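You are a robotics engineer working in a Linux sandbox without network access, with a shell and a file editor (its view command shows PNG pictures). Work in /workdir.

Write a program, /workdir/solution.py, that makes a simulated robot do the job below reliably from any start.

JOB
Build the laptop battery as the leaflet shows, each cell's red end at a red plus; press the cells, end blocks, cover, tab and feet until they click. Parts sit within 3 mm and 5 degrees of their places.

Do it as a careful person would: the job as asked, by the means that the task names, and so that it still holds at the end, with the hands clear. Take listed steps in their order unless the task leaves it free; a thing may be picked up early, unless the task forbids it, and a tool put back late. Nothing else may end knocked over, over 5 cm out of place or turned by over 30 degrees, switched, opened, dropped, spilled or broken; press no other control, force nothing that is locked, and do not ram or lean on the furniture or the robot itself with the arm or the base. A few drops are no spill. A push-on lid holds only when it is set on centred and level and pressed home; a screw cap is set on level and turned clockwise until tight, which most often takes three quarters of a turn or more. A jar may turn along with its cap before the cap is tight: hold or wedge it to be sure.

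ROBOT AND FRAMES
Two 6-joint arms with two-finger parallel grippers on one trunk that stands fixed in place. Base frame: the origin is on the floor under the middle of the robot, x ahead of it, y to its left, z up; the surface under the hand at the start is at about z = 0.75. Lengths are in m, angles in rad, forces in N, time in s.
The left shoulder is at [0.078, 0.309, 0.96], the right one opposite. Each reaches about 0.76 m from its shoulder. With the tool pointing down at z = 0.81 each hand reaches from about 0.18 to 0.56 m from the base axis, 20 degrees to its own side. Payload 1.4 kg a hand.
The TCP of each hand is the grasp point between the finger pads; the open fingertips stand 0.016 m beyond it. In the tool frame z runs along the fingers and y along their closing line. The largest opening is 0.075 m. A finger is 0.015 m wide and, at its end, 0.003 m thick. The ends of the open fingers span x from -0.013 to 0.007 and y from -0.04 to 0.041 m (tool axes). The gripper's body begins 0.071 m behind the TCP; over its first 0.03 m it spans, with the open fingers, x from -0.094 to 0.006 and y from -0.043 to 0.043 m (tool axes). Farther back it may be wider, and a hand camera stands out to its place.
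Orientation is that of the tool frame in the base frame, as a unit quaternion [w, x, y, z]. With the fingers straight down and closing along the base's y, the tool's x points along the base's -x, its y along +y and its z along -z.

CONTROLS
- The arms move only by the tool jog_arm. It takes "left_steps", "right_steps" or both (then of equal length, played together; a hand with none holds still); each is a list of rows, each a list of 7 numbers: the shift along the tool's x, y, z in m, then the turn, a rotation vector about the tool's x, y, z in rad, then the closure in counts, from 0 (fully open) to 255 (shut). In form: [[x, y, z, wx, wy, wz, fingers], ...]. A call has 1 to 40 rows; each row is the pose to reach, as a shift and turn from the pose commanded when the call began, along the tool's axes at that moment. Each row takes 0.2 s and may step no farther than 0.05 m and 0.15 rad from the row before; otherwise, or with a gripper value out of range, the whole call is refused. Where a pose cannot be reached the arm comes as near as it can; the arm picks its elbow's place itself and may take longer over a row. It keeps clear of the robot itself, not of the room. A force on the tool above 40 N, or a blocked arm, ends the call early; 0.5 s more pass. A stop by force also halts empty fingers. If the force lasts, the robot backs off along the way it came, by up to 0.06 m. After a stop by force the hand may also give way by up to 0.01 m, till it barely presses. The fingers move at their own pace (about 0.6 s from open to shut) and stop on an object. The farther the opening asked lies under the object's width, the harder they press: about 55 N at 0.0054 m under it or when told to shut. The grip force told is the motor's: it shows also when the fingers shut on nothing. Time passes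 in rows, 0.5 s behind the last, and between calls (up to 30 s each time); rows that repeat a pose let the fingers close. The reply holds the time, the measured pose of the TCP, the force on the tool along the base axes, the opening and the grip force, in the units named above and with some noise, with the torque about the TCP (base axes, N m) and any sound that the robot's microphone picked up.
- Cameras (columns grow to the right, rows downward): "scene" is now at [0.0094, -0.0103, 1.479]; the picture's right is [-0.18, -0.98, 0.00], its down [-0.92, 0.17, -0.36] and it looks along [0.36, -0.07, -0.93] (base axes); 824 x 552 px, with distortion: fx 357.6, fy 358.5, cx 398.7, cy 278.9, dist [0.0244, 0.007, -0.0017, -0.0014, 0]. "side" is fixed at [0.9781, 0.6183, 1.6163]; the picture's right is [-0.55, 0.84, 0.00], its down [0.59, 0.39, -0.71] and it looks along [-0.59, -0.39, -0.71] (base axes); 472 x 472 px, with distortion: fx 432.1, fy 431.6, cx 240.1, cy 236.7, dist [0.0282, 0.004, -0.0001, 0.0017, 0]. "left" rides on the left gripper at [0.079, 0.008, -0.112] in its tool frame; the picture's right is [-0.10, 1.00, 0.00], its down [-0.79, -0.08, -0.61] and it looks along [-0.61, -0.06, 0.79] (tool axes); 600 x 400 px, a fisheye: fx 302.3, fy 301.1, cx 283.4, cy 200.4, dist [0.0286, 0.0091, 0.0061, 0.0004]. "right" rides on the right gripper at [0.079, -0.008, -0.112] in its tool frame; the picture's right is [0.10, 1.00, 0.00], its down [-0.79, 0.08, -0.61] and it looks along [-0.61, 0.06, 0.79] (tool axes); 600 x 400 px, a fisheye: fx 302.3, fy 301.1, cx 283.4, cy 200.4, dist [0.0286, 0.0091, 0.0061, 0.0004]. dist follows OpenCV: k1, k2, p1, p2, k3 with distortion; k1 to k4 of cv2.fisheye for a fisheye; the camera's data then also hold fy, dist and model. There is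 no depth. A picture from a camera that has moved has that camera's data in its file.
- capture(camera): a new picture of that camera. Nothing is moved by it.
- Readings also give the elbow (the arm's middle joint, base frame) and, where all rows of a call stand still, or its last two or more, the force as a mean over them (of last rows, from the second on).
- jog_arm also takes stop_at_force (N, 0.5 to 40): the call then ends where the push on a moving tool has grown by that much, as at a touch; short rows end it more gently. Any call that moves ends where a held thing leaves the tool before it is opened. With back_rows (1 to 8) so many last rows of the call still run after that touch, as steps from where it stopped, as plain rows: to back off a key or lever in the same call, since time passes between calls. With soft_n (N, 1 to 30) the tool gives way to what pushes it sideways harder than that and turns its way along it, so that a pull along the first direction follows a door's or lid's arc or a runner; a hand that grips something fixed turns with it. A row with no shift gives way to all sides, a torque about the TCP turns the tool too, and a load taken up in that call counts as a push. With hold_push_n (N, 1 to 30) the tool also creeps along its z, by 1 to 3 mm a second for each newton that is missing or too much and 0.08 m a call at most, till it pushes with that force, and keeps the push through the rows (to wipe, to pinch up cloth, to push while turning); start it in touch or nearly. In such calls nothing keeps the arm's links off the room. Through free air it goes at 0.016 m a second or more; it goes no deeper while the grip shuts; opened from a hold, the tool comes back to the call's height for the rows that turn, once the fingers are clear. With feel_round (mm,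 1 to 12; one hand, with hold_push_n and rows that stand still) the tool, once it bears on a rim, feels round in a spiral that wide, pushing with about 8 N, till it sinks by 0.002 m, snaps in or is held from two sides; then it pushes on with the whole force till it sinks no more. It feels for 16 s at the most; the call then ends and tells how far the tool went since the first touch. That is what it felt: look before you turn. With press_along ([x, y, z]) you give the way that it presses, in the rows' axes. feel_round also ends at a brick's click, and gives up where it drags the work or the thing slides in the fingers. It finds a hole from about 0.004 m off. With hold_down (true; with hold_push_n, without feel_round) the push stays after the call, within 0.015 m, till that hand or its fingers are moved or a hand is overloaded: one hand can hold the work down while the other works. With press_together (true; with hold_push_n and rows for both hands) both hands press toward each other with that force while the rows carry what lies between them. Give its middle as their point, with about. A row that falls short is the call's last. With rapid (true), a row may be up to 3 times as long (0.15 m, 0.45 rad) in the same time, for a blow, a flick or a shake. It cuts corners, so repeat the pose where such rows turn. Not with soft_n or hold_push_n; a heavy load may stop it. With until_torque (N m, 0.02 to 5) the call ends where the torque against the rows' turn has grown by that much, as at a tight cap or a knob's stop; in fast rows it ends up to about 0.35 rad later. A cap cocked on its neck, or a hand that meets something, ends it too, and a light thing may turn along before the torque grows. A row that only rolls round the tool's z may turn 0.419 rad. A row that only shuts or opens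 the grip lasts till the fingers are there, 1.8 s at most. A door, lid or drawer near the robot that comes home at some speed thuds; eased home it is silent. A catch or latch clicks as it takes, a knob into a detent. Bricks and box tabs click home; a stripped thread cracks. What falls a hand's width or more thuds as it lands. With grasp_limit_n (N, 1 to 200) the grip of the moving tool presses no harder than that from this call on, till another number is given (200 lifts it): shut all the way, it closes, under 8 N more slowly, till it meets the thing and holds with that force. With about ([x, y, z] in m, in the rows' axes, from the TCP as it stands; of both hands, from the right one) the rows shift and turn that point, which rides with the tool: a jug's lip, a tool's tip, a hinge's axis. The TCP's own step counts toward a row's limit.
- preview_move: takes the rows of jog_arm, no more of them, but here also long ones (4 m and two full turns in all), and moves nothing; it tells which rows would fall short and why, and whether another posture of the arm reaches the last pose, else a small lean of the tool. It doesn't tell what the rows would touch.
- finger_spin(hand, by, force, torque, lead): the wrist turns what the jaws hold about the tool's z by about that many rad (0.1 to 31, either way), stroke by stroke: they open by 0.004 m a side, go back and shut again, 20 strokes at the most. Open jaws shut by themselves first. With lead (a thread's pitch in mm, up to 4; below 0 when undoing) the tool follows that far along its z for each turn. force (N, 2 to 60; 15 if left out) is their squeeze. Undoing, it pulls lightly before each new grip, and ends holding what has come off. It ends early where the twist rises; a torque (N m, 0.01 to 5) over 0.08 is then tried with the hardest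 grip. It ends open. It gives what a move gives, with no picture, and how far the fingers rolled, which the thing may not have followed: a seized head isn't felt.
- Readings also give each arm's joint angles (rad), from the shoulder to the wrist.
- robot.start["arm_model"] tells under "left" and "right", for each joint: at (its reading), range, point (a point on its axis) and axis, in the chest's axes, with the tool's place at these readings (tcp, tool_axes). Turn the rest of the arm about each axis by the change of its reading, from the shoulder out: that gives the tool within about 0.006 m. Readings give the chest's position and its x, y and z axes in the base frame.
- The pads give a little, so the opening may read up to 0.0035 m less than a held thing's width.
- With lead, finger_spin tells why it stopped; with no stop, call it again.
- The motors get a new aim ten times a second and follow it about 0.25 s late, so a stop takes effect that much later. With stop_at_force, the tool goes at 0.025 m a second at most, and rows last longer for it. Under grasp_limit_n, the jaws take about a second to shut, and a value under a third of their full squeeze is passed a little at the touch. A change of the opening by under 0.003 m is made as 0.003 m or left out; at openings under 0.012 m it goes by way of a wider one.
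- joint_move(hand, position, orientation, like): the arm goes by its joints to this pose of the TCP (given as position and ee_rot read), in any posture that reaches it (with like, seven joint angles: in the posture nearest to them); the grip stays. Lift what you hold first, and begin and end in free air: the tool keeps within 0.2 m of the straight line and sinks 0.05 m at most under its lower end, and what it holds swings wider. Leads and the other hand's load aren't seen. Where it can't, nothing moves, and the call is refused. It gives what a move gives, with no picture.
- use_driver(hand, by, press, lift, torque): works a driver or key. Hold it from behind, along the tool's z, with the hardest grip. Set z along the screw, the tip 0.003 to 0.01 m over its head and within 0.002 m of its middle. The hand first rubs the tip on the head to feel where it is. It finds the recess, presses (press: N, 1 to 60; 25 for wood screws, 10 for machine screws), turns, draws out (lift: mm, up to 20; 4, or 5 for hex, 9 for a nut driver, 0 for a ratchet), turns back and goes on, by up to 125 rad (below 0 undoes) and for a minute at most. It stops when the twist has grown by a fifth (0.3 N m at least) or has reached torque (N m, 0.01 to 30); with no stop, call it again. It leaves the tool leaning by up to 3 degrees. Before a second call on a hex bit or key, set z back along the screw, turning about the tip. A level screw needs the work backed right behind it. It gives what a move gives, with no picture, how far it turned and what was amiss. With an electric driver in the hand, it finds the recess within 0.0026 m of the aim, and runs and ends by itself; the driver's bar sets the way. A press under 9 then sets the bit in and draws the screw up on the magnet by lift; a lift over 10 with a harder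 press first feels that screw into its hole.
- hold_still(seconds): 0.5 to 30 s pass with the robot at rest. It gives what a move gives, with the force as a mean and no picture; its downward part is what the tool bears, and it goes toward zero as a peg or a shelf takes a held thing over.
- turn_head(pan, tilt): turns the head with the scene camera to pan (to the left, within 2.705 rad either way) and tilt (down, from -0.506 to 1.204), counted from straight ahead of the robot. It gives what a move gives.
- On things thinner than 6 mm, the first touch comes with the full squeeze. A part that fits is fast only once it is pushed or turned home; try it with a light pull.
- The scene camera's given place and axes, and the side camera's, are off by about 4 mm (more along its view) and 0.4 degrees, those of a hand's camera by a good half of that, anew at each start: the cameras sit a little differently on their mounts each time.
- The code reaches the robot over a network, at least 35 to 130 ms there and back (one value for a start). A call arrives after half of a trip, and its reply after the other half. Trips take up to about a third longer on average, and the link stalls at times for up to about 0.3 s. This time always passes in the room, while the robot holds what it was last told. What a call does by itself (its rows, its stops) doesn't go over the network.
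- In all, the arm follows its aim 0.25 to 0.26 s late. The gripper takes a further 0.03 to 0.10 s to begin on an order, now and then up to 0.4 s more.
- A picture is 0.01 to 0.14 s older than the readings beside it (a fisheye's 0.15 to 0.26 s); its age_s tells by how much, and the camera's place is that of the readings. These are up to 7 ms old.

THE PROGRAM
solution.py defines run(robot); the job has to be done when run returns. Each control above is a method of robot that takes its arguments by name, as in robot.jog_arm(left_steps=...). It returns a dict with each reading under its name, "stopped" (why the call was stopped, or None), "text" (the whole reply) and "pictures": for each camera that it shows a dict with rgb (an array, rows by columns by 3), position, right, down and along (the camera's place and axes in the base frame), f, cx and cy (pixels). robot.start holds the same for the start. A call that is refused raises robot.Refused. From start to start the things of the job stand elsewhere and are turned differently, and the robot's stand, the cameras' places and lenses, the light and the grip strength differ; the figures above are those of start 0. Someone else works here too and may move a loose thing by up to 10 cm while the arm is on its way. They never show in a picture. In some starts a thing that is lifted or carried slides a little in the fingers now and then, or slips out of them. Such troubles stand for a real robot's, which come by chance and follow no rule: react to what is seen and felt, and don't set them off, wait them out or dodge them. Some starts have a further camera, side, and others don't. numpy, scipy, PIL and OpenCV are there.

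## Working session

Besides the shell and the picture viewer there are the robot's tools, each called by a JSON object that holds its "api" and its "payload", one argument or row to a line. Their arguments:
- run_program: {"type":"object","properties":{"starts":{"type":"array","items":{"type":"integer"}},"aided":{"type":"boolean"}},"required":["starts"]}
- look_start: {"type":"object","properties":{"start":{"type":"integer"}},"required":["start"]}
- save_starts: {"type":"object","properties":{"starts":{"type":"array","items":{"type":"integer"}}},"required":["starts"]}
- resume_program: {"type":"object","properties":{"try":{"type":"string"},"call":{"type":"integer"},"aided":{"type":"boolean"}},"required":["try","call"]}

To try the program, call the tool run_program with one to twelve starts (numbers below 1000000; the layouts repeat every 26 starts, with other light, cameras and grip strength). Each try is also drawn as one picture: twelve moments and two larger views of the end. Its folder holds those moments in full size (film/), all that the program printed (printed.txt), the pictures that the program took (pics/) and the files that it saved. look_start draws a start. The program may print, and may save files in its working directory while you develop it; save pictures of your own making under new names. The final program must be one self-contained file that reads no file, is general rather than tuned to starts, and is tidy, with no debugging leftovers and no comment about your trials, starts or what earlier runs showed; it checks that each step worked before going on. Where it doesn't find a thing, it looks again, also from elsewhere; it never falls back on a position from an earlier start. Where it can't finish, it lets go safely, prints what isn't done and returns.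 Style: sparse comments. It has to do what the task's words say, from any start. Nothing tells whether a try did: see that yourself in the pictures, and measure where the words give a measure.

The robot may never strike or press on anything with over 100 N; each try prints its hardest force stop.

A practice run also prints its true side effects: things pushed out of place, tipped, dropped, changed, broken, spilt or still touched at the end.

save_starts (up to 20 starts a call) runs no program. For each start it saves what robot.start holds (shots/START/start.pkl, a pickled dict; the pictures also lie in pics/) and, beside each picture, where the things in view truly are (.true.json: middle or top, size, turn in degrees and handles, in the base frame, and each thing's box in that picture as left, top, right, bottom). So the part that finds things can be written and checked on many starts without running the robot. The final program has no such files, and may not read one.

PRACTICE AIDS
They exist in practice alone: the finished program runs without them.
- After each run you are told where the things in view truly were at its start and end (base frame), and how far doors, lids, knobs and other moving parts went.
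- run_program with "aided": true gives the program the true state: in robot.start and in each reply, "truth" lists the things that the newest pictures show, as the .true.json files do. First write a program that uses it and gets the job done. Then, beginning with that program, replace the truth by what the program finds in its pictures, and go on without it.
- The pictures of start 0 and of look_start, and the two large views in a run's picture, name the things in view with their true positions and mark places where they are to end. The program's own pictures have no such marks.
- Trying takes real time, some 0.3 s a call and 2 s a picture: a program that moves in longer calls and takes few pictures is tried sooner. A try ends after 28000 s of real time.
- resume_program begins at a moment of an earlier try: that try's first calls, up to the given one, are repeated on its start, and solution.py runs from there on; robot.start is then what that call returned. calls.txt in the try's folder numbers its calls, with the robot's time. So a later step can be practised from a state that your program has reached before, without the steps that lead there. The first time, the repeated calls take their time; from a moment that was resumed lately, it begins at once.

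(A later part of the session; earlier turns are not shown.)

```bash
cd /workdir && cat src/70_plan.py
```

```text
# ---------------------------------------------------------------- planning the grasps

class Seat:
    """A part's place in the battery and how it is eased into it.

    It rests `proud` above its place until it clicks. Each slide is an (x, y) offset from which the
    part is dragged to its place, and the height of the rim that it rides on meanwhile.
    """

    def __init__(self, name, kind, middle, proud, slides):
        self.name, self.kind, self.T, self.proud, self.slides = name, kind, pose(middle), proud, slides
        self.clicks = kind not in (BOARD, CUTOUT)
        self.most_cant = 27 if kind is CELL else 0 if self.clicks else 12
        self.tilt, self.drag = -1 if kind is COVER else 1, 4.5 if kind in (GAUGE, BLOCK) else 3.0
        self.signs = [(1, 1), (1, -1)] * 2 if kind in (GAUGE, BLOCK) else [(1, 1), (-1, -1), (-1, 1), (1, -1)]
        self.slack = (3, 5) if kind is CELL else (2, 2)
        self.doubt = spread((1.5, self.slack[1] / 1.5, proud / 2 + 0.7), np.degrees(np.minimum(2.5 / kind.size[[1, 0, 0]], 0.1)))
        self.ways = [self.T] if kind in (CELL, COVER) else [self.T, self.T @ turned(EZ, np.pi)]


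COVER_TOP = COVER_RAISE + COVER_HEIGHT
SEATS = [Seat("gauge", GAUGE, (-115.45, 0, 12.5), 1.5, [((2.5, 0), 13), ((0, 2.5), 9.5)]),
         Seat("contact block", BLOCK, (115.45, 0, 12.5), 1.5, [((-2.5, 0), 13), ((0, 2.5), 9.5)]),
         *(Seat(f"cell {i + 1}", CELL, (x, y, 12), 7, [((2, 0), 13)]) for i, (x, y) in enumerate(BAYS)),
         Seat("board", BOARD, (-30, 0, 12), 3, [((3, 1.5), 10.9)]),
         Seat("cutout", CUTOUT, (68, 0, 12), 3, [((2.5, 1.5), 10.9)]),
         Seat("cover", COVER, (0, 0, COVER_TOP - COVER_HEIGHT / 2), 1.5, [((2, 0), 14)]),
         *(Seat(name, kind, (x, y, COVER_TOP + kind.size[2] / 2), 1.4, [((2, 2), COVER_TOP + 1.9)])
           for name, kind, (x, y, _, _) in zip(("left foot", "right foot", "tab"), (FOOT, FOOT, TAB), CLIPS))]

# How far the fingertips stay above a part's underside when they close along its x or y.
TIP_HEIGHTS = {GAUGE: {0: 9.5, 1: 6.5}, BLOCK: {0: 9.5, 1: 6.5}, CELL: {0: 4.8, 1: 5.3}, BOARD: {1: 11.5}, CUTOUT: {0: 11.5, 1: 11.5},
               COVER: {1: 4.0}, FOOT: {0: 3.5, 1: 3.5}, TAB: {0: 3.2, 1: 3.2}}
PICK_GAP = 10.0


def hand_points():
    """Points along the edges of the shut hand, and the side to which each moves as it opens."""
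    points, sides = [], []
    for solid, side, pitch in zip(hand_solids(0), (1, 1, -1, -1, 0, 0, 0), (3.5, 18, 3.5, 18, 14, 60, 16)):
        for a, b in solid.corners[solid.edges[solid.sharp, :2]]:
            line = np.linspace(a, b, 2 + int(norm(b - a) / pitch))
            points, sides = points + list(line), sides + [side] * len(line)
    points, first = np.unique(points, axis=0, return_index=True)
    return points, np.array(sides)[first]


HAND_POINTS, HAND_SIDES = hand_points()
HAND_SLACK = 0.05 * np.maximum(norm(HAND_POINTS - FINGER_TIP * EZ) - 8, 0)


def hand_clearances(poses, widths, solids, enough=5.0):
    """How close the hand comes to the solids in each pose; its far parts are given more room."""
    if len(poses) > 800:
        return np.concatenate([hand_clearances(poses[i:i + 800], widths[i:i + 800], solids) for i in range(0, len(poses), 800)])
    local = HAND_POINTS + (widths[:, None] * HAND_SIDES / 2)[..., None] * EY
    points = (local @ poses[:, :3, :3].transpose(0, 2, 1) + poses[:, None, :3, 3]).reshape(-1, 3)
    order = np.argsort(points[:, 2])
    points, least = points[order], np.full(len(poses), enough)
    for solid in solids:
        low, high = solid.corners.min(0) - 12, solid.corners.max(0) + 12
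        x, y, _ = points[:np.searchsorted(points[:, 2], high[2])].T
        near = np.flatnonzero((x > low[0]) & (x < high[0]) & (y > low[1]) & (y < high[1]))
        trial, point = np.divmod(order[near], len(HAND_POINTS))
        np.minimum.at(least, trial, solid.distance(points[near]) - HAND_SLACK[point])
    return least


class Grasps:
    """Tool poses in a part's frame from which it can be set down turned by `lying`.

    Each also comes canted, one finger lower than the other: a cell does not mind, and a block rocks a little.
    """
    CANTS = np.array([0, -6, 6, -12, 12, -19, 19, -27, 27, -35, 35, -43, 43])

    def __init__(self, kind, lying=np.eye(4), rolling=False, lift=0.0):
        size, found = np.abs(lying[:3, :3]) @ kind.size, []
        heights = TIP_HEIGHTS[kind] if lying[2, 2] > 0.5 else {axis: max(size[2] - 9, 3) for axis in (0, 1) if size[axis] < 60}
        for axis, sign in itertools.product(heights if rolling or kind is not CELL else [1], (1, -1)):
            closing, along, length = sign * np.eye(3)[axis], np.eye(3)[1 - axis], size[1 - axis]
            shifts = np.array([0, -0.5, 0.5, -1, 1]) * (0.4 * length - 12) if length > 50 else [0]
            cants = np.array([turned(along, cant * DEG) for cant in self.CANTS])
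            for lean, shift in itertools.product(np.arange(-72, 73, 4) if rolling else np.arange(-44, 45, 4), shifts):
                R = pose(turn=closing * lean * DEG)[:3, :3] @ np.c_[np.cross(EZ, closing), closing, -EZ]
                if rolling and abs(lean) > 29:
                    height = max(size[2] / 2 - 5, 3)
                    tips = along * (shift - np.sign(R[:, 2] @ along) * max(3 + 6 * abs(R[:, 0] @ along) - length / 2, 0))
                else:
                    height = min(heights[axis], size[2] - 5.5)
                    tips = along * (shift - R[:, 0] @ along * 6 * np.clip(-lean / 45, -1, 1))
                tips += EZ * (height - size[2] / 2 + 6 * abs(R[2, 0]))
                pivot = pose(EZ * height / 2 * (kind is not CELL))
                cost = 0.6 * (lean / 35) ** 2 + 8 * (shift / length) ** 2 + 0.3 * max(7 + height - size[2], 0) + 4 * (size[axis] > 60)
                found.append((inv(lying) @ pivot @ cants @ inv(pivot) @ pose(tips, R) @ pose(-(FINGER_TIP + lift) * EZ),
                              size[axis], cost + lift ** 2))
        self.kind, self.lying = kind, lying
        self.poses, self.widths, self.costs = (np.array(column) for column in zip(*found))

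    def best(self, extra_costs, count):
        """The cheapest grasps once these costs are added."""
        few, costs = copy.copy(self), self.costs + extra_costs
        few.chosen = np.argsort(costs)[:min(count, np.isfinite(costs).sum())]
        few.poses, few.widths, few.costs = self.poses[few.chosen], self.widths[few.chosen], costs[few.chosen]
        return few

    def rate(self, arm, places, most_cant, gap=PICK_GAP, fixed=(), loose=()):
        """For each place of the part and each grasp the least cost, infinite if it is impossible, and the tool's pose."""
        cants = self.CANTS[np.abs(self.CANTS) <= most_cant]
        tools = np.array(places)[:, None, None] @ self.poses[:, :len(cants)]
        above = tools.copy()
        above[..., :3, 3] += 45 * way_out(tools)
        costs = np.maximum(arm.strain_at(tools), arm.strain_at(above)) + (cants / (25 if self.kind is CELL else 11)) ** 2
        for solids, least, ample in ((fixed, 0.0, 2.5), (loose, -4, 4)):
            possible = np.nonzero(np.isfinite(costs))
            if solids and len(possible[0]):
                room = hand_clearances(tools[possible], self.widths[possible[1]] + gap, solids)
                costs[possible] += np.where(room > least, 0.25 * np.maximum(ample - room, 0) ** 2, np.inf)
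        return costs.min(2), np.take_along_axis(tools, costs.argmin(2)[..., None, None, None], 2)[:, :, 0]


class Move:
    """One carry: the tool's poses at both ends and the part's pose in the tool. A final move ends at the seat."""

    def __init__(self, cost, arm, grasps, i, gap, take, leave, final):
        self.cost, self.arm, self.width, self.gap, self.final = cost, arm, grasps.widths[i], gap, final
        self.hold, self.take, self.leave = inv(grasps.poses[i, 0]), take, leave


def cheapest(moves):
    return min((move for move in moves if move and np.isfinite(move.cost)), key=lambda move: move.cost, default=None)


def with_up(axis):
    """The turn that lays a part down with one of its sides up."""
    return pose(turn=np.cross(axis, EZ) * np.pi / 2)


class Planner:
    """Finds the best way for a part to its seat: directly, or by way of free spots on the mat."""
    TIGHTNESS = ((0, PICK_GAP), (0, 6), (2, PICK_GAP), (2, 6), (3.5, 8))

    def __init__(self, scene, seat):
        self.arms, self.seat, self.kind, self.loose = scene.arms, seat, seat.kind, scene.loose
        self.fixed = scene.fixed + [box(both(900), both(900), (-300, TABLE))]
        self.targets = [scene.battery.T @ raised(T, seat.proud) for T in seat.ways]
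        self.at_seat = functools.cache(self.at_seat)

    def at_seat(self, arm, lift):
        grasps = Grasps(self.kind, lift=lift)
        return grasps, *grasps.rate(arm, self.targets, self.seat.most_cant, 8 * self.seat.clicks, self.fixed)

    def ease(self, part):
        """Ranks the parts that could fill the seat; one that lies astray on the battery comes first."""
        move = self.direct(part, 0, PICK_GAP)
        return (move.cost if move else 20) + 3 * part.detours - 100 * np.all(np.abs(part.place[:2]) < (140, 35))

    def direct(self, part, lift, gap):
        moves = []
        for arm in self.arms:
            every, seat_costs, leaves = self.at_seat(arm, lift)
            grasps = every.best(seat_costs.min(0), 200)
            if len(grasps.costs) and (self.kind is CELL or part.T[2, 2] > 0.4):
                (costs,), (takes,) = grasps.rate(arm, [part.T], 45, gap, self.fixed, self.loose())
                costs += grasps.costs + 0.5 * arm.parked
                i = costs.argmin()
                leave = leaves[seat_costs[:, grasps.chosen[i]].argmin(), grasps.chosen[i]]
                moves.append(Move(costs[i], arm, grasps, i, gap, takes[i], leave, True))
        return cheapest(moves)

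    def spots(self, part, lying):
        """Free poses on the mat and what it costs to go on from them. Cells go best on the rails, where they cannot roll."""
        half = np.abs(lying[:3, :3]) @ self.kind.size / 2
        grid = itertools.product(np.arange(-270, 271, 45), (-115, -55, -10), np.arange(0, 360, 30))
        spots = [(pose((x, y, half[2]), EZ * yaw * DEG) @ lying, 2.0 * (self.kind is CELL)) for x, y, yaw in grid]
        things = self.loose(part) + [solid for solid in self.fixed if solid.corners[:, 2].max() > 1]
        spots = [(T, cost) for T, cost in spots if clearance(apply(T, self.kind.points[::3]), things, 9) >= 9
                 and np.all(apply(T, 0.6 * self.kind.hull.corners) @ OUTWARD.T < MAT_EDGES - 8)]
        if self.kind is CELL:
            railed = [pose((x, y, half[2]), EZ * yaw) for x, y in RAILS for yaw in (0, np.pi)]
            spots += [(T, 0.0) for T in railed if clearance(apply(T, self.kind.points), self.loose(part), 12) >= 12]
        places, costs = np.array([T for T, _ in spots]).reshape(-1, 4, 4), np.array([cost for _, cost in spots])
        costs = costs + self.onward(places, lying, self.loose(part)) + norm(places[:, :3, 3] - part.place) / 500
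        return places, costs + 2.5 + 2 * part.detours

    def onward(self, places, lying, loose):
        upright = lying[2, 2] > 0.5
        least = (14.0 if upright else 28.0) + np.abs(places[:, 0, 3]) / 100
        for arm in self.arms:
            if upright:
                every, seat_costs, _ = self.at_seat(arm, 0)
                grasps = every.best(seat_costs.min(0), 30)
            else:
                every = Grasps(self.kind, rolling=True)
                grasps = every.best(np.where(np.abs(every.poses[:, 0, :3, 2] @ lying[2, :3] + 0.74) < 0.05, 8.0, np.inf), 12)
            least = np.minimum(least, np.min(grasps.rate(arm, places, 0, PICK_GAP, self.fixed, loose)[0] + grasps.costs, 1, initial=np.inf))
        return least

    def lyings(self, part):
        """How the part may be put down next: it can be rolled by a quarter turn at a time."""
        up = part.T[2, :3]
        if self.kind is CELL or up[2] > 0.6:
            return [np.eye(4)]
        axis = np.argmin(self.kind.size[:2]) if up[2] < -0.8 else np.argmax(np.abs(up[:2]))
        return [with_up(np.copysign(1, up[axis]) * np.eye(3)[axis])] + [np.eye(4)] * bool(up[2] > -0.5)

    def detour(self, part, lying, places, place_costs, lift, gap):
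        moves, every = [], Grasps(self.kind, lying, True, lift)
        for arm in self.arms if len(places) else []:
            (costs,), (takes,) = every.rate(arm, [part.T], 45, gap, self.fixed, self.loose())
            for i in every.best(costs, 30).chosen:
                grasp = every.best(np.where(np.arange(len(costs)) == i, costs + 0.5 * arm.parked, np.inf), 1)
                if not cheapest(moves) or grasp.costs[0] + place_costs.min() < cheapest(moves).cost:
                    cost, leave = self.set_down(arm, grasp, places, place_costs, self.loose(part))
                    moves.append(Move(cost, arm, grasp, 0, gap, takes[i], leave, False))
        return cheapest(moves)

    def set_down(self, arm, grasp, places, place_costs, loose):
        """The least cost with one grasp, and the tool's pose. The part may be let go on an edge, to fall flat."""
        closing, up = grasp.poses[0, 0, :3, 1], grasp.lying[2, :3]
        length, height = np.abs([np.cross(closing, up), up]) @ self.kind.size
        tilts = np.array([0, -0.17, 0.17, -0.35, 0.35, -0.55, 0.55]) * np.arctan2(length, height) if length < 50 else [0]
        targets = np.concatenate([raised(places @ turned(closing, a), (length * abs(np.sin(a)) - height * (1 - np.cos(a))) / 2
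                                         * (self.kind is not CELL)) for a in tilts])
        base = np.concatenate([place_costs + grasp.costs[0] + 8 * a ** 2 for a in tilts])
        lowest = np.min((targets @ grasp.poses[0, 0])[:, 2] @ np.c_[HAND_POINTS, np.ones(len(HAND_POINTS))].T - HAND_SLACK, 1)
        short = np.argsort(np.where(lowest > 0.5, base + grasp.rate(arm, targets, 0)[0][:, 0], np.inf))[:60]
        costs, leaves = grasp.rate(arm, targets[short], 0, PICK_GAP, self.fixed + loose)
        costs = costs[:, 0] + base[short]
        return costs.min(), leaves[costs.argmin(), 0]

    def move(self, part):
        """The cheapest next move; the fingers open less and reach less deep only where they have to."""
        best, stations = None, None
        for lift, gap in self.TIGHTNESS:
            best = cheapest([best, self.direct(part, lift, gap)])
            if best and best.cost < 3.2 + 2 * part.detours + lift ** 2:
                break
            stations = stations or [(lying, *self.spots(part, lying)) for lying in self.lyings(part)]
            best = cheapest([best, *(self.detour(part, *station, lift, gap) for station in stations)])
        return best
```

```bash
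cd /workdir && cat src/10_math.py src/20_kin.py src/30_solid.py src/40_world.py
```

```text
"""Builds the laptop battery of the leaflet with two arms.

Lengths are in mm. The work frame has its origin on the mat under the middle of the
shell: x runs along the shell toward the blue block, y away from the robot, z up.
"""
import contextlib
import copy
import functools
import itertools

import cv2
import numpy as np
from scipy import ndimage
from scipy.spatial import ConvexHull
from scipy.spatial.transform import Rotation

DEG = np.pi / 180
EX, EY, EZ = np.eye(3)


# ---------------------------------------------------------------- poses

def pose(shift=(0, 0, 0), turn=None):
    """A 4x4 pose from a shift and a rotation vector or matrix."""
    T = np.eye(4)
    T[:3, 3] = shift
    if turn is not None:
        T[:3, :3] = turn if np.ndim(turn) == 2 else cv2.Rodrigues(np.array(turn, float))[0]
    return T


def turned(axis, angle):
    return pose(turn=np.asarray(axis) * angle)


def raised(T, height):
    return pose((0, 0, height)) @ T


def inv(T):
    return np.linalg.inv(T)


def apply(T, points):
    return np.asarray(points, float) @ T[:3, :3].T + T[:3, 3]


def unit(v):
    return v / np.maximum(np.linalg.norm(v, axis=-1, keepdims=True), 1e-9)


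def norm(v):
    return np.linalg.norm(v, axis=-1)


def nudged(T, step):
    """T shifted and turned about its own origin, both along the outer axes."""
    return pose(T[:3, 3] + step[:3], pose(turn=step[3:])[:3, :3] @ T[:3, :3])


def offset(A, B):
    """The step for which nudged(B, step) is A."""
    return np.r_[A[:3, 3] - B[:3, 3], Rotation.from_matrix(A[:3, :3] @ B[:3, :3].T).as_rotvec()]


def spread(shift, turn_deg):
    """The covariance of a step with these standard deviations."""
    return np.diag(np.r_[np.ones(3) * shift, np.full(3, DEG) * turn_deg] ** 2)


# ---------------------------------------------------------------- kinematics

UPPER_ARM, FOREARM, FOREARM_BEND, WRIST_LINK = 264.0, np.hypot(60, 245), np.arctan2(60, 245), 74.0
WRIST_TO_TCP = np.array([44.0, 0, 166.2])
HAND_BALLS, BALL_RADII = np.array([(-41, 0, -62), (-24, 0, -16), (88, 0, -117)]), np.array([82, 63, 26])
JOINT_LOW = np.array([-2.5, -1.535, 0.30, -1.535, -1.535, -2.059])
JOINT_HIGH = np.array([2.5, 2.059, 3.054, 1.535, 1.535, 2.059])


class Chain:
    """One arm's kinematics in the base frame; the left arm's joints are mirrored onto the right's."""

    def __init__(self, side):
        self.sign = 1 if side == "right" else -1
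        self.root = np.array([60.0, -300.0 * self.sign, 960.0])

    def joints(self, reading):
        a, s = reading, self.sign
        return np.array([s * a[0], a[1], a[3], a[4], s * (a[5] - np.pi / 2), s * a[6]])

    def frames(self, q):
        links = (self.root, (20, 0, 0), (0, 0, UPPER_ARM), (-60, 0, 245), (0, 0, WRIST_LINK), (0, 0, 0))
        T, points, axes = np.eye(4), [], []
        for link, axis, angle in zip(links, (EZ, EY, EY, EY, EX, EZ), q):
            T = T @ pose(link, axis * angle)
            points.append(T[:3, 3])
            axes.append(T[:3, :3] @ axis)
        return T @ pose(WRIST_TO_TCP), np.array(points), np.array(axes)

    def forward(self, q):
        return self.frames(q)[0]

    def jacobian(self, q):
        T, points, axes = self.frames(q)
        return np.vstack([np.cross(axes, T[:3, 3] - points).T, axes.T])

    def room(self, T):
        """How far the hand stays from the robot's platform and shoulder, for one pose or a stack of them."""
        x, y, z = np.moveaxis(HAND_BALLS @ np.swapaxes(T[..., :3, :3], -1, -2) + T[..., None, :3, 3], -1, 0)
        platform = np.stack([x - 153, np.abs(y) - 423, z - 842], -1)
        shoulder = np.stack([np.hypot(x - self.root[0], y - self.root[1]) - 51, z - 980], -1)
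        return np.min(np.minimum(norm(np.maximum(platform, 0)), norm(np.maximum(shoulder, 0))) - BALL_RADII, -1)

    def inverse(self, T):
        """Joint angles for one pose or a stack of them; NaN where the arm is too short."""
        R = T[..., :3, :3]
        wrist = T[..., :3, 3] - R @ WRIST_TO_TCP - self.root
        q1 = np.arctan2(wrist[..., 1], wrist[..., 0])
        c, s = np.cos(q1)[..., None], np.sin(q1)[..., None]
        ahead, aside = c * R[..., 0, :] + s * R[..., 1, :], c * R[..., 1, :] - s * R[..., 0, :]
        pitch = np.arctan2(ahead[..., 2], R[..., 2, 2]) % (2 * np.pi)
        out = np.hypot(wrist[..., 0], wrist[..., 1]) - 20 - WRIST_LINK * np.sin(pitch)
        up = wrist[..., 2] - WRIST_LINK * np.cos(pitch)
        cosine = (out ** 2 + up ** 2 - UPPER_ARM ** 2 - FOREARM ** 2) / (2 * UPPER_ARM * FOREARM)
        bend = np.arccos(np.where(np.abs(cosine) <= 1, cosine, np.nan))
        q2 = np.arctan2(out, up) - np.arctan2(FOREARM * np.sin(bend), UPPER_ARM + FOREARM * np.cos(bend))
        q3 = bend + FOREARM_BEND
        q5 = -np.arcsin(np.clip(aside[..., 2], -1, 1))
        return np.stack([q1, q2, q3, pitch - q2 - q3, q5, np.arctan2(aside[..., 0], aside[..., 1])], -1)


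# ---------------------------------------------------------------- solids

class Solid:
    """A coloured convex body, used both to predict pictures and to keep clear of things."""

    def __init__(self, corners, colour):
        self.corners, self.colour = np.array(corners, float), colour
        hull = ConvexHull(self.corners)
        _, first, face = np.unique(hull.equations.round(4) + 0.0, axis=0, return_index=True, return_inverse=True)
        self.normals, self.offsets = hull.equations[first, :3], hull.equations[first, 3]
        self.edges = np.array([[*np.delete(simplex, k), face[i], face[j]]
                               for i, simplex in enumerate(hull.simplices)
                               for k, j in enumerate(hull.neighbors[i]) if face[i] < face[j]])
        self.sharp = np.sum(self.normals[self.edges[:, 2]] * self.normals[self.edges[:, 3]], 1) < 0.5
        self.middle = self.corners.mean(0)
        self.radius = norm(self.corners - self.middle).max()

    def moved(self, T):
        new = copy.copy(self)
        new.corners, new.middle = apply(T, self.corners), apply(T, self.middle)
        new.normals = self.normals @ T[:3, :3].T
        new.offsets = self.offsets - new.normals @ T[:3, 3]
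        return new

    def distance(self, points):
        return (self.normals @ points.T + self.offsets[:, None]).max(0)

    def edges_from(self, eye):
        front = (self.normals @ eye + self.offsets > 0)[self.edges[:, 2:]]
        return self.corners[self.edges[(front[:, 0] != front[:, 1]) | (front[:, 0] & self.sharp), :2]]


def box(x, y, z, colour=None):
    return Solid(list(itertools.product(x, y, z)), colour)


def both(half, middle=0.0):
    return middle - half, middle + half


def rounded_box(x, y, z, cut, colour):
    ring = [*itertools.product(both(x), both(y - cut)), *itertools.product(both(x - cut), both(y))]
    return Solid([(*p, h) for p in ring for h in z], colour)


def rod(x, radius, colour):
    angles = np.arange(24) * np.pi / 12
    return Solid([(end, radius * np.cos(a), radius * np.sin(a)) for end in x for a in angles], colour)


def moved(solids, T):
    return [solid.moved(T) for solid in solids]


def shade(normals):
    return 0.5 + 0.5 * np.maximum(normals[..., 2:], -0.2)


def cast(solids, eye, rays):
    """Depth, shaded colour (NaN where unknown) and index of the first solid on each ray."""
    depth, colour, index = np.full(len(rays), np.inf), np.full((len(rays), 3), np.nan), np.full(len(rays), -1)
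    for i, solid in enumerate(solids):
        toward = solid.middle - eye
        near = np.flatnonzero(toward @ toward - (rays @ toward) ** 2 < solid.radius ** 2)
        if not len(near):
            continue
        slope = solid.normals @ rays[near].T + 1e-12
        reach = -(solid.normals @ eye + solid.offsets)[:, None] / slope
        entries = np.where(slope < 0, reach, -np.inf)
        enter = entries.max(0)
        hit = (enter > 0) & (enter < np.where(slope > 0, reach, np.inf).min(0)) & (enter < depth[near])
        depth[near[hit]], index[near[hit]] = enter[hit], i
        light = shade(solid.normals[entries[:, hit].argmax(0)])
        colour[near[hit]] = np.nan if solid.colour is None else light * solid.colour
    return depth, colour, index


def clearance(points, solids, enough=30.0):
    """The least distance of the points from the solids, negative inside, at most `enough`."""
    low, high = points.min(0), points.max(0)
    for solid in solids:
        if np.all(solid.corners.min(0) < high + max(enough, 0)) and np.all(solid.corners.max(0) > low - max(enough, 0)):
            enough = min(enough, solid.distance(points).min())
    return enough


# ---------------------------------------------------------------- the bench and the kit

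MAT, BROWN, WOOD, PINK = (98, 128, 154), (90, 65, 35), (150, 135, 100), (175, 145, 150)
DARK, SLATE, GREY, METAL, CREAM = (42, 42, 42), (70, 70, 73), (156, 155, 158), (150, 145, 135), (228, 222, 212)
RED, MAROON, ORANGE, YELLOW = (195, 60, 52), (156, 68, 66), (224, 113, 66), (232, 198, 70)
GREEN, BLUE, GOLD = (88, 168, 96), (70, 110, 180), (135, 130, 140)
MAT_HEIGHT, TABLE, FLOOR = 760.0, -10.0, 3.0
MAT_X, MAT_Y, TABLE_RIGHT, TABLE_FRONT = (-320.0, 320.0), (-145.0, 65.0), 417.6, -184.7
BAYS = [(x, y) for y in (17.3, -17.3) for x in (-69.0, 0.0, 69.0)]
RAILS = list(itertools.product((-182.3, -278.45), (-97.8, -39.9, 18)))
COVER_HEIGHT, COVER_RAISE = 13.15, 10.8
CLIPS = [(-82.3, 0.0, 8.8, 13.75), (82.3, 0.0, 8.8, 13.75), (0.0, 13.1, 13.8, 7.7)]
SIDES = list(itertools.product((1, -1), repeat=2))


def decal(x, y, z, colour):
    return box(x, y, (z, z + 0.1), colour)


def bench_solids():
    on_mat = pose((0, np.mean(MAT_Y), 0))
    solids = [box((-900, TABLE_RIGHT), (TABLE_FRONT, 600), (-40, TABLE), WOOD)]
    solids += [rounded_box(320, 105, z, 1.5, colour).moved(on_mat) for z, colour in (((TABLE, -0.5), BROWN), ((-0.5, 0), MAT))]
    for s, t in SIDES:
        solids += [box((s * 135.7, s * 141), (t * 13.9, t * 36.2), (0, 5.9), CREAM),
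                   box((s * 118.7, s * 135.7), (t * 31, t * 36.2), (0, 5.9), CREAM)]
    for (x, y), s in itertools.product(RAILS, (-8.1, 8.1)):
        solids.append(box(both(22, x), both(1.85, y + s), (0, 2.45), PINK))
    return solids


LEAFLET = Solid([(-350, -24, TABLE), (-418, 175, TABLE), (-800, -185, TABLE), (-860, 30, TABLE),
                 (-400, 110, 260), (-425, 175, 260), (-840, -40, 260), (-860, 30, 260)], None)
LAPTOPS = [box((-410, -48), (93, 600), (TABLE, 22)), box((-60, 335), (98, 600), (TABLE, 18)), box((10, 140), (190, 600), (0, 90))]
PAPER = box((-70, TABLE_RIGHT), (77, 600), (-20, TABLE + 0.2))
CLUTTER = LAPTOPS + [LEAFLET, PAPER]
PLATFORM = box((-75, 156), both(410), (860, 895))


def shell_solids():
    solids = [box(both(134.2), both(29.5), (0, FLOOR), SLATE)]
    for s in (1, -1):
        solids += [box(both(134.2), (s * 26.8, s * 29.5), (FLOOR, 10.5), SLATE),
                   box((s * 130.7, s * 134.2), both(26.8), (FLOOR, 10.5), SLATE),
                   box((s * 125.9, s * 130.8), both(26.5), (FLOOR, 14), SLATE),
                   box(both(103.5), (s * 5.1, s * 7.75), (FLOOR, 10.9), SLATE),
                   box(both(1.45, s * 103.5), both(7.9), (FLOOR, 10.9), SLATE),
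                   box((-124.1, -106.5), (s * 15.5, s * 18.2), (FLOOR, 9.5), SLATE),
                   box((106.5, 124.1), (s * 18.5, s * 21.2), (FLOOR, 9.5), SLATE)]
        solids += [box(both(1.45, x), (s * 7.9, s * 23.4), (FLOOR, 13), METAL) for x in (-103.5, -34.5, 34.5, 103.5)]
    solids += [box(both(1.55, x), both(5.1), (FLOOR, 10.9), SLATE) for x in (-92.15, 32.1, 50.85, 85.15)]
    for x, y in BAYS:
        solids += [decal(both(5.1, x + 24), both(1.3, y), FLOOR, RED), decal(both(1.3, x + 24), both(5.1, y), FLOOR, RED),
                   decal(both(5.1, x - 24), both(1.3, y), FLOOR, CREAM)]
    return solids


def cover_solids():
    top = COVER_HEIGHT / 2
    solids = [box(x, both(29.5), both(top), SLATE) for x in ((-134.3, -120.3), (-111.2, 107.95), (123.6, 134.3))]
    solids.append(decal(both(55.4), (-25.2, -2.75), top, CREAM))
    for s in (1, -1):
        solids += [box((-120.3, -111.2), (s * 10.65, s * 29.5), both(top), SLATE),
                   box((107.95, 123.6), (s * 14.8, s * 29.5), both(top), SLATE)]
    for (s, t), (x, y, a, b) in itertools.product(SIDES, CLIPS):
        solids += [box((x + s * a, x + s * (a + 1.6)), (y + t * (b - 3.75), y + t * (b + 1.6)), (top, top + 1.9), (75, 75, 82)),
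                   box((x + s * (a - 3.75), x + s * a), (y + t * b, y + t * (b + 1.6)), (top, top + 1.9), (75, 75, 82))]
    return solids


def cuboid(size, colour=None):
    return box(*(both(side / 2) for side in size), colour)


class Kind:
    """What one sort of part looks like, in a frame at its middle that is the work frame's once it is seated.

    Its marks tell its top from its underside.
    """

    def __init__(self, name, size, colour, marks=(), solids=None):
        self.name, self.size, self.colour, self.marks = name, np.array(size, float), np.array(colour, float), list(marks)
        self.hull = rod(both(size[0] / 2), size[1] / 2, colour) if name == "cell" else cuboid(size, colour)
        self.solids = self.marks + (solids or [self.hull])
        self.sample_skin(400)

    def sample_skin(self, count):
        """Spreads points over the surface, each with its normal, colour and area."""
        sides = np.vstack([np.eye(3), -np.eye(3)])
        areas = np.tile(self.size.prod() / self.size, 2)
        outward = np.repeat(sides, np.round(count * areas / areas.sum()).astype(int), 0)
        scatter = np.outer(np.arange(len(outward)), (0.8191725, 0.6710436, 0.5497005)) % 1 - 0.5
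        starts = np.where(outward == 0, scatter * self.size, outward * (self.size / 2 + 2))
        hits = [cast(self.solids, start, -side[None]) for start, side in zip(starts, outward)]
        depth, index = np.array([hit[0][0] for hit in hits]), np.array([hit[2][0] for hit in hits])
        starts, outward, depth, index = (values[index >= 0] for values in (starts, outward, depth, index))
        self.points = starts - depth[:, None] * outward
        self.normals = self.hull.normals[np.argmax(self.points @ self.hull.normals.T + self.hull.offsets, 1)]
        self.colours = np.array([self.solids[i].colour for i in index], np.float32)
        self.marked = index < len(self.marks)
        self.areas = areas.sum() / count / np.abs(self.normals).sum(1)


CELL = Kind("cell", (65, 18, 18), GREEN, solids=[rod((-32.5, 22.5), 9, GREEN), rod((22.5, 32.5), 9, RED)])
GAUGE = Kind("gauge", (20, 30, 15), CREAM, [decal(both(3), both(1.5, y), 7.5, GREEN) for y in (-7.5, -2.5, 2.5, 7.5)])
BLOCK = Kind("block", (20, 36, 15), BLUE, [decal(both(6), both(1, 4 * k), 7.5, GOLD) for k in range(-3, 4)])
BOARD = Kind("board", (120, 9, 18), MAROON, [decal(both(7, x), both(2.5), 9, SLATE) for x in (-45, -15, 15, 45)],
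             [cuboid((120, 9, 18), MAROON)] + [box(both(8, x), both(4.6), both(4), SLATE) for x in (-45, -15, 15, 45)])
CUTOUT = Kind("cutout", (30, 9, 18), YELLOW, [box(both(4), both(4.6), (3, 9.1), METAL)],
              [cuboid((30, 9, 18), YELLOW), box(both(4), both(4.6), both(3), METAL)])
COVER = Kind("cover", (268.6, 59, COVER_HEIGHT), SLATE, solids=cover_solids())
FOOT = Kind("foot", (16, 26, 11), GREY)
TAB = Kind("tab", (26, 14, 10), ORANGE)

FINGER_TIP = 15.8
FINGER_RINGS = [[(5.8, 0.1, 15.5), (5.8, 2.75, 15.5), (-6.2, 0.1, 16.1), (-6.2, 2.75, 16.1)],
                [(5.8, 0.1, -10.7), (5.8, 7.35, -10.7), (-26.8, 0.45, -10.7), (-26.8, 7.35, -10.7)],
                [(5.8, 4.0, -53.0), (5.8, 24.8, -53.0), (-59.1, 1.3, -53.0), (-59.1, 24.8, -53.0)]]
FINGERS = {s: [Solid(np.array(a + b) * (1, s, 1), DARK) for a, b in zip(FINGER_RINGS, FINGER_RINGS[1:])] for s in (1, -1)}


def finger_solids(width):
    return [solid.moved(pose((0, s * width / 2, 0))) for s in (1, -1) for solid in FINGERS[s]]


def hand_solids(width):
    """Fingers, gripper body, motor, and camera."""
    return finger_solids(width) + [box((-94, 7), both(max(45, width / 2 + 26)), (-100, -68)),
                                   box((-76, -12), both(32), (-200, -100)), box((58, 104), both(27), (-142, -98))]


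class Body:
    """Something rigid on the bench: its pose T and the covariance of that pose."""

    def __init__(self, model, T, cov):
        self.model, self.T, self.cov = model, T, cov

    @property
    def solids(self):
        return moved(self.model, self.T)


class Part(Body):
    """A loose part, with the close-up charts that show it where it now lies."""

    def __init__(self, kind, T):
        super().__init__(kind.solids, T, None)
        self.kind, self.charts, self.detours = kind, [], 0

    @property
    def place(self):
        return self.T[:3, 3]

    @property
    def hull(self):
        return self.kind.hull.moved(self.T)
```

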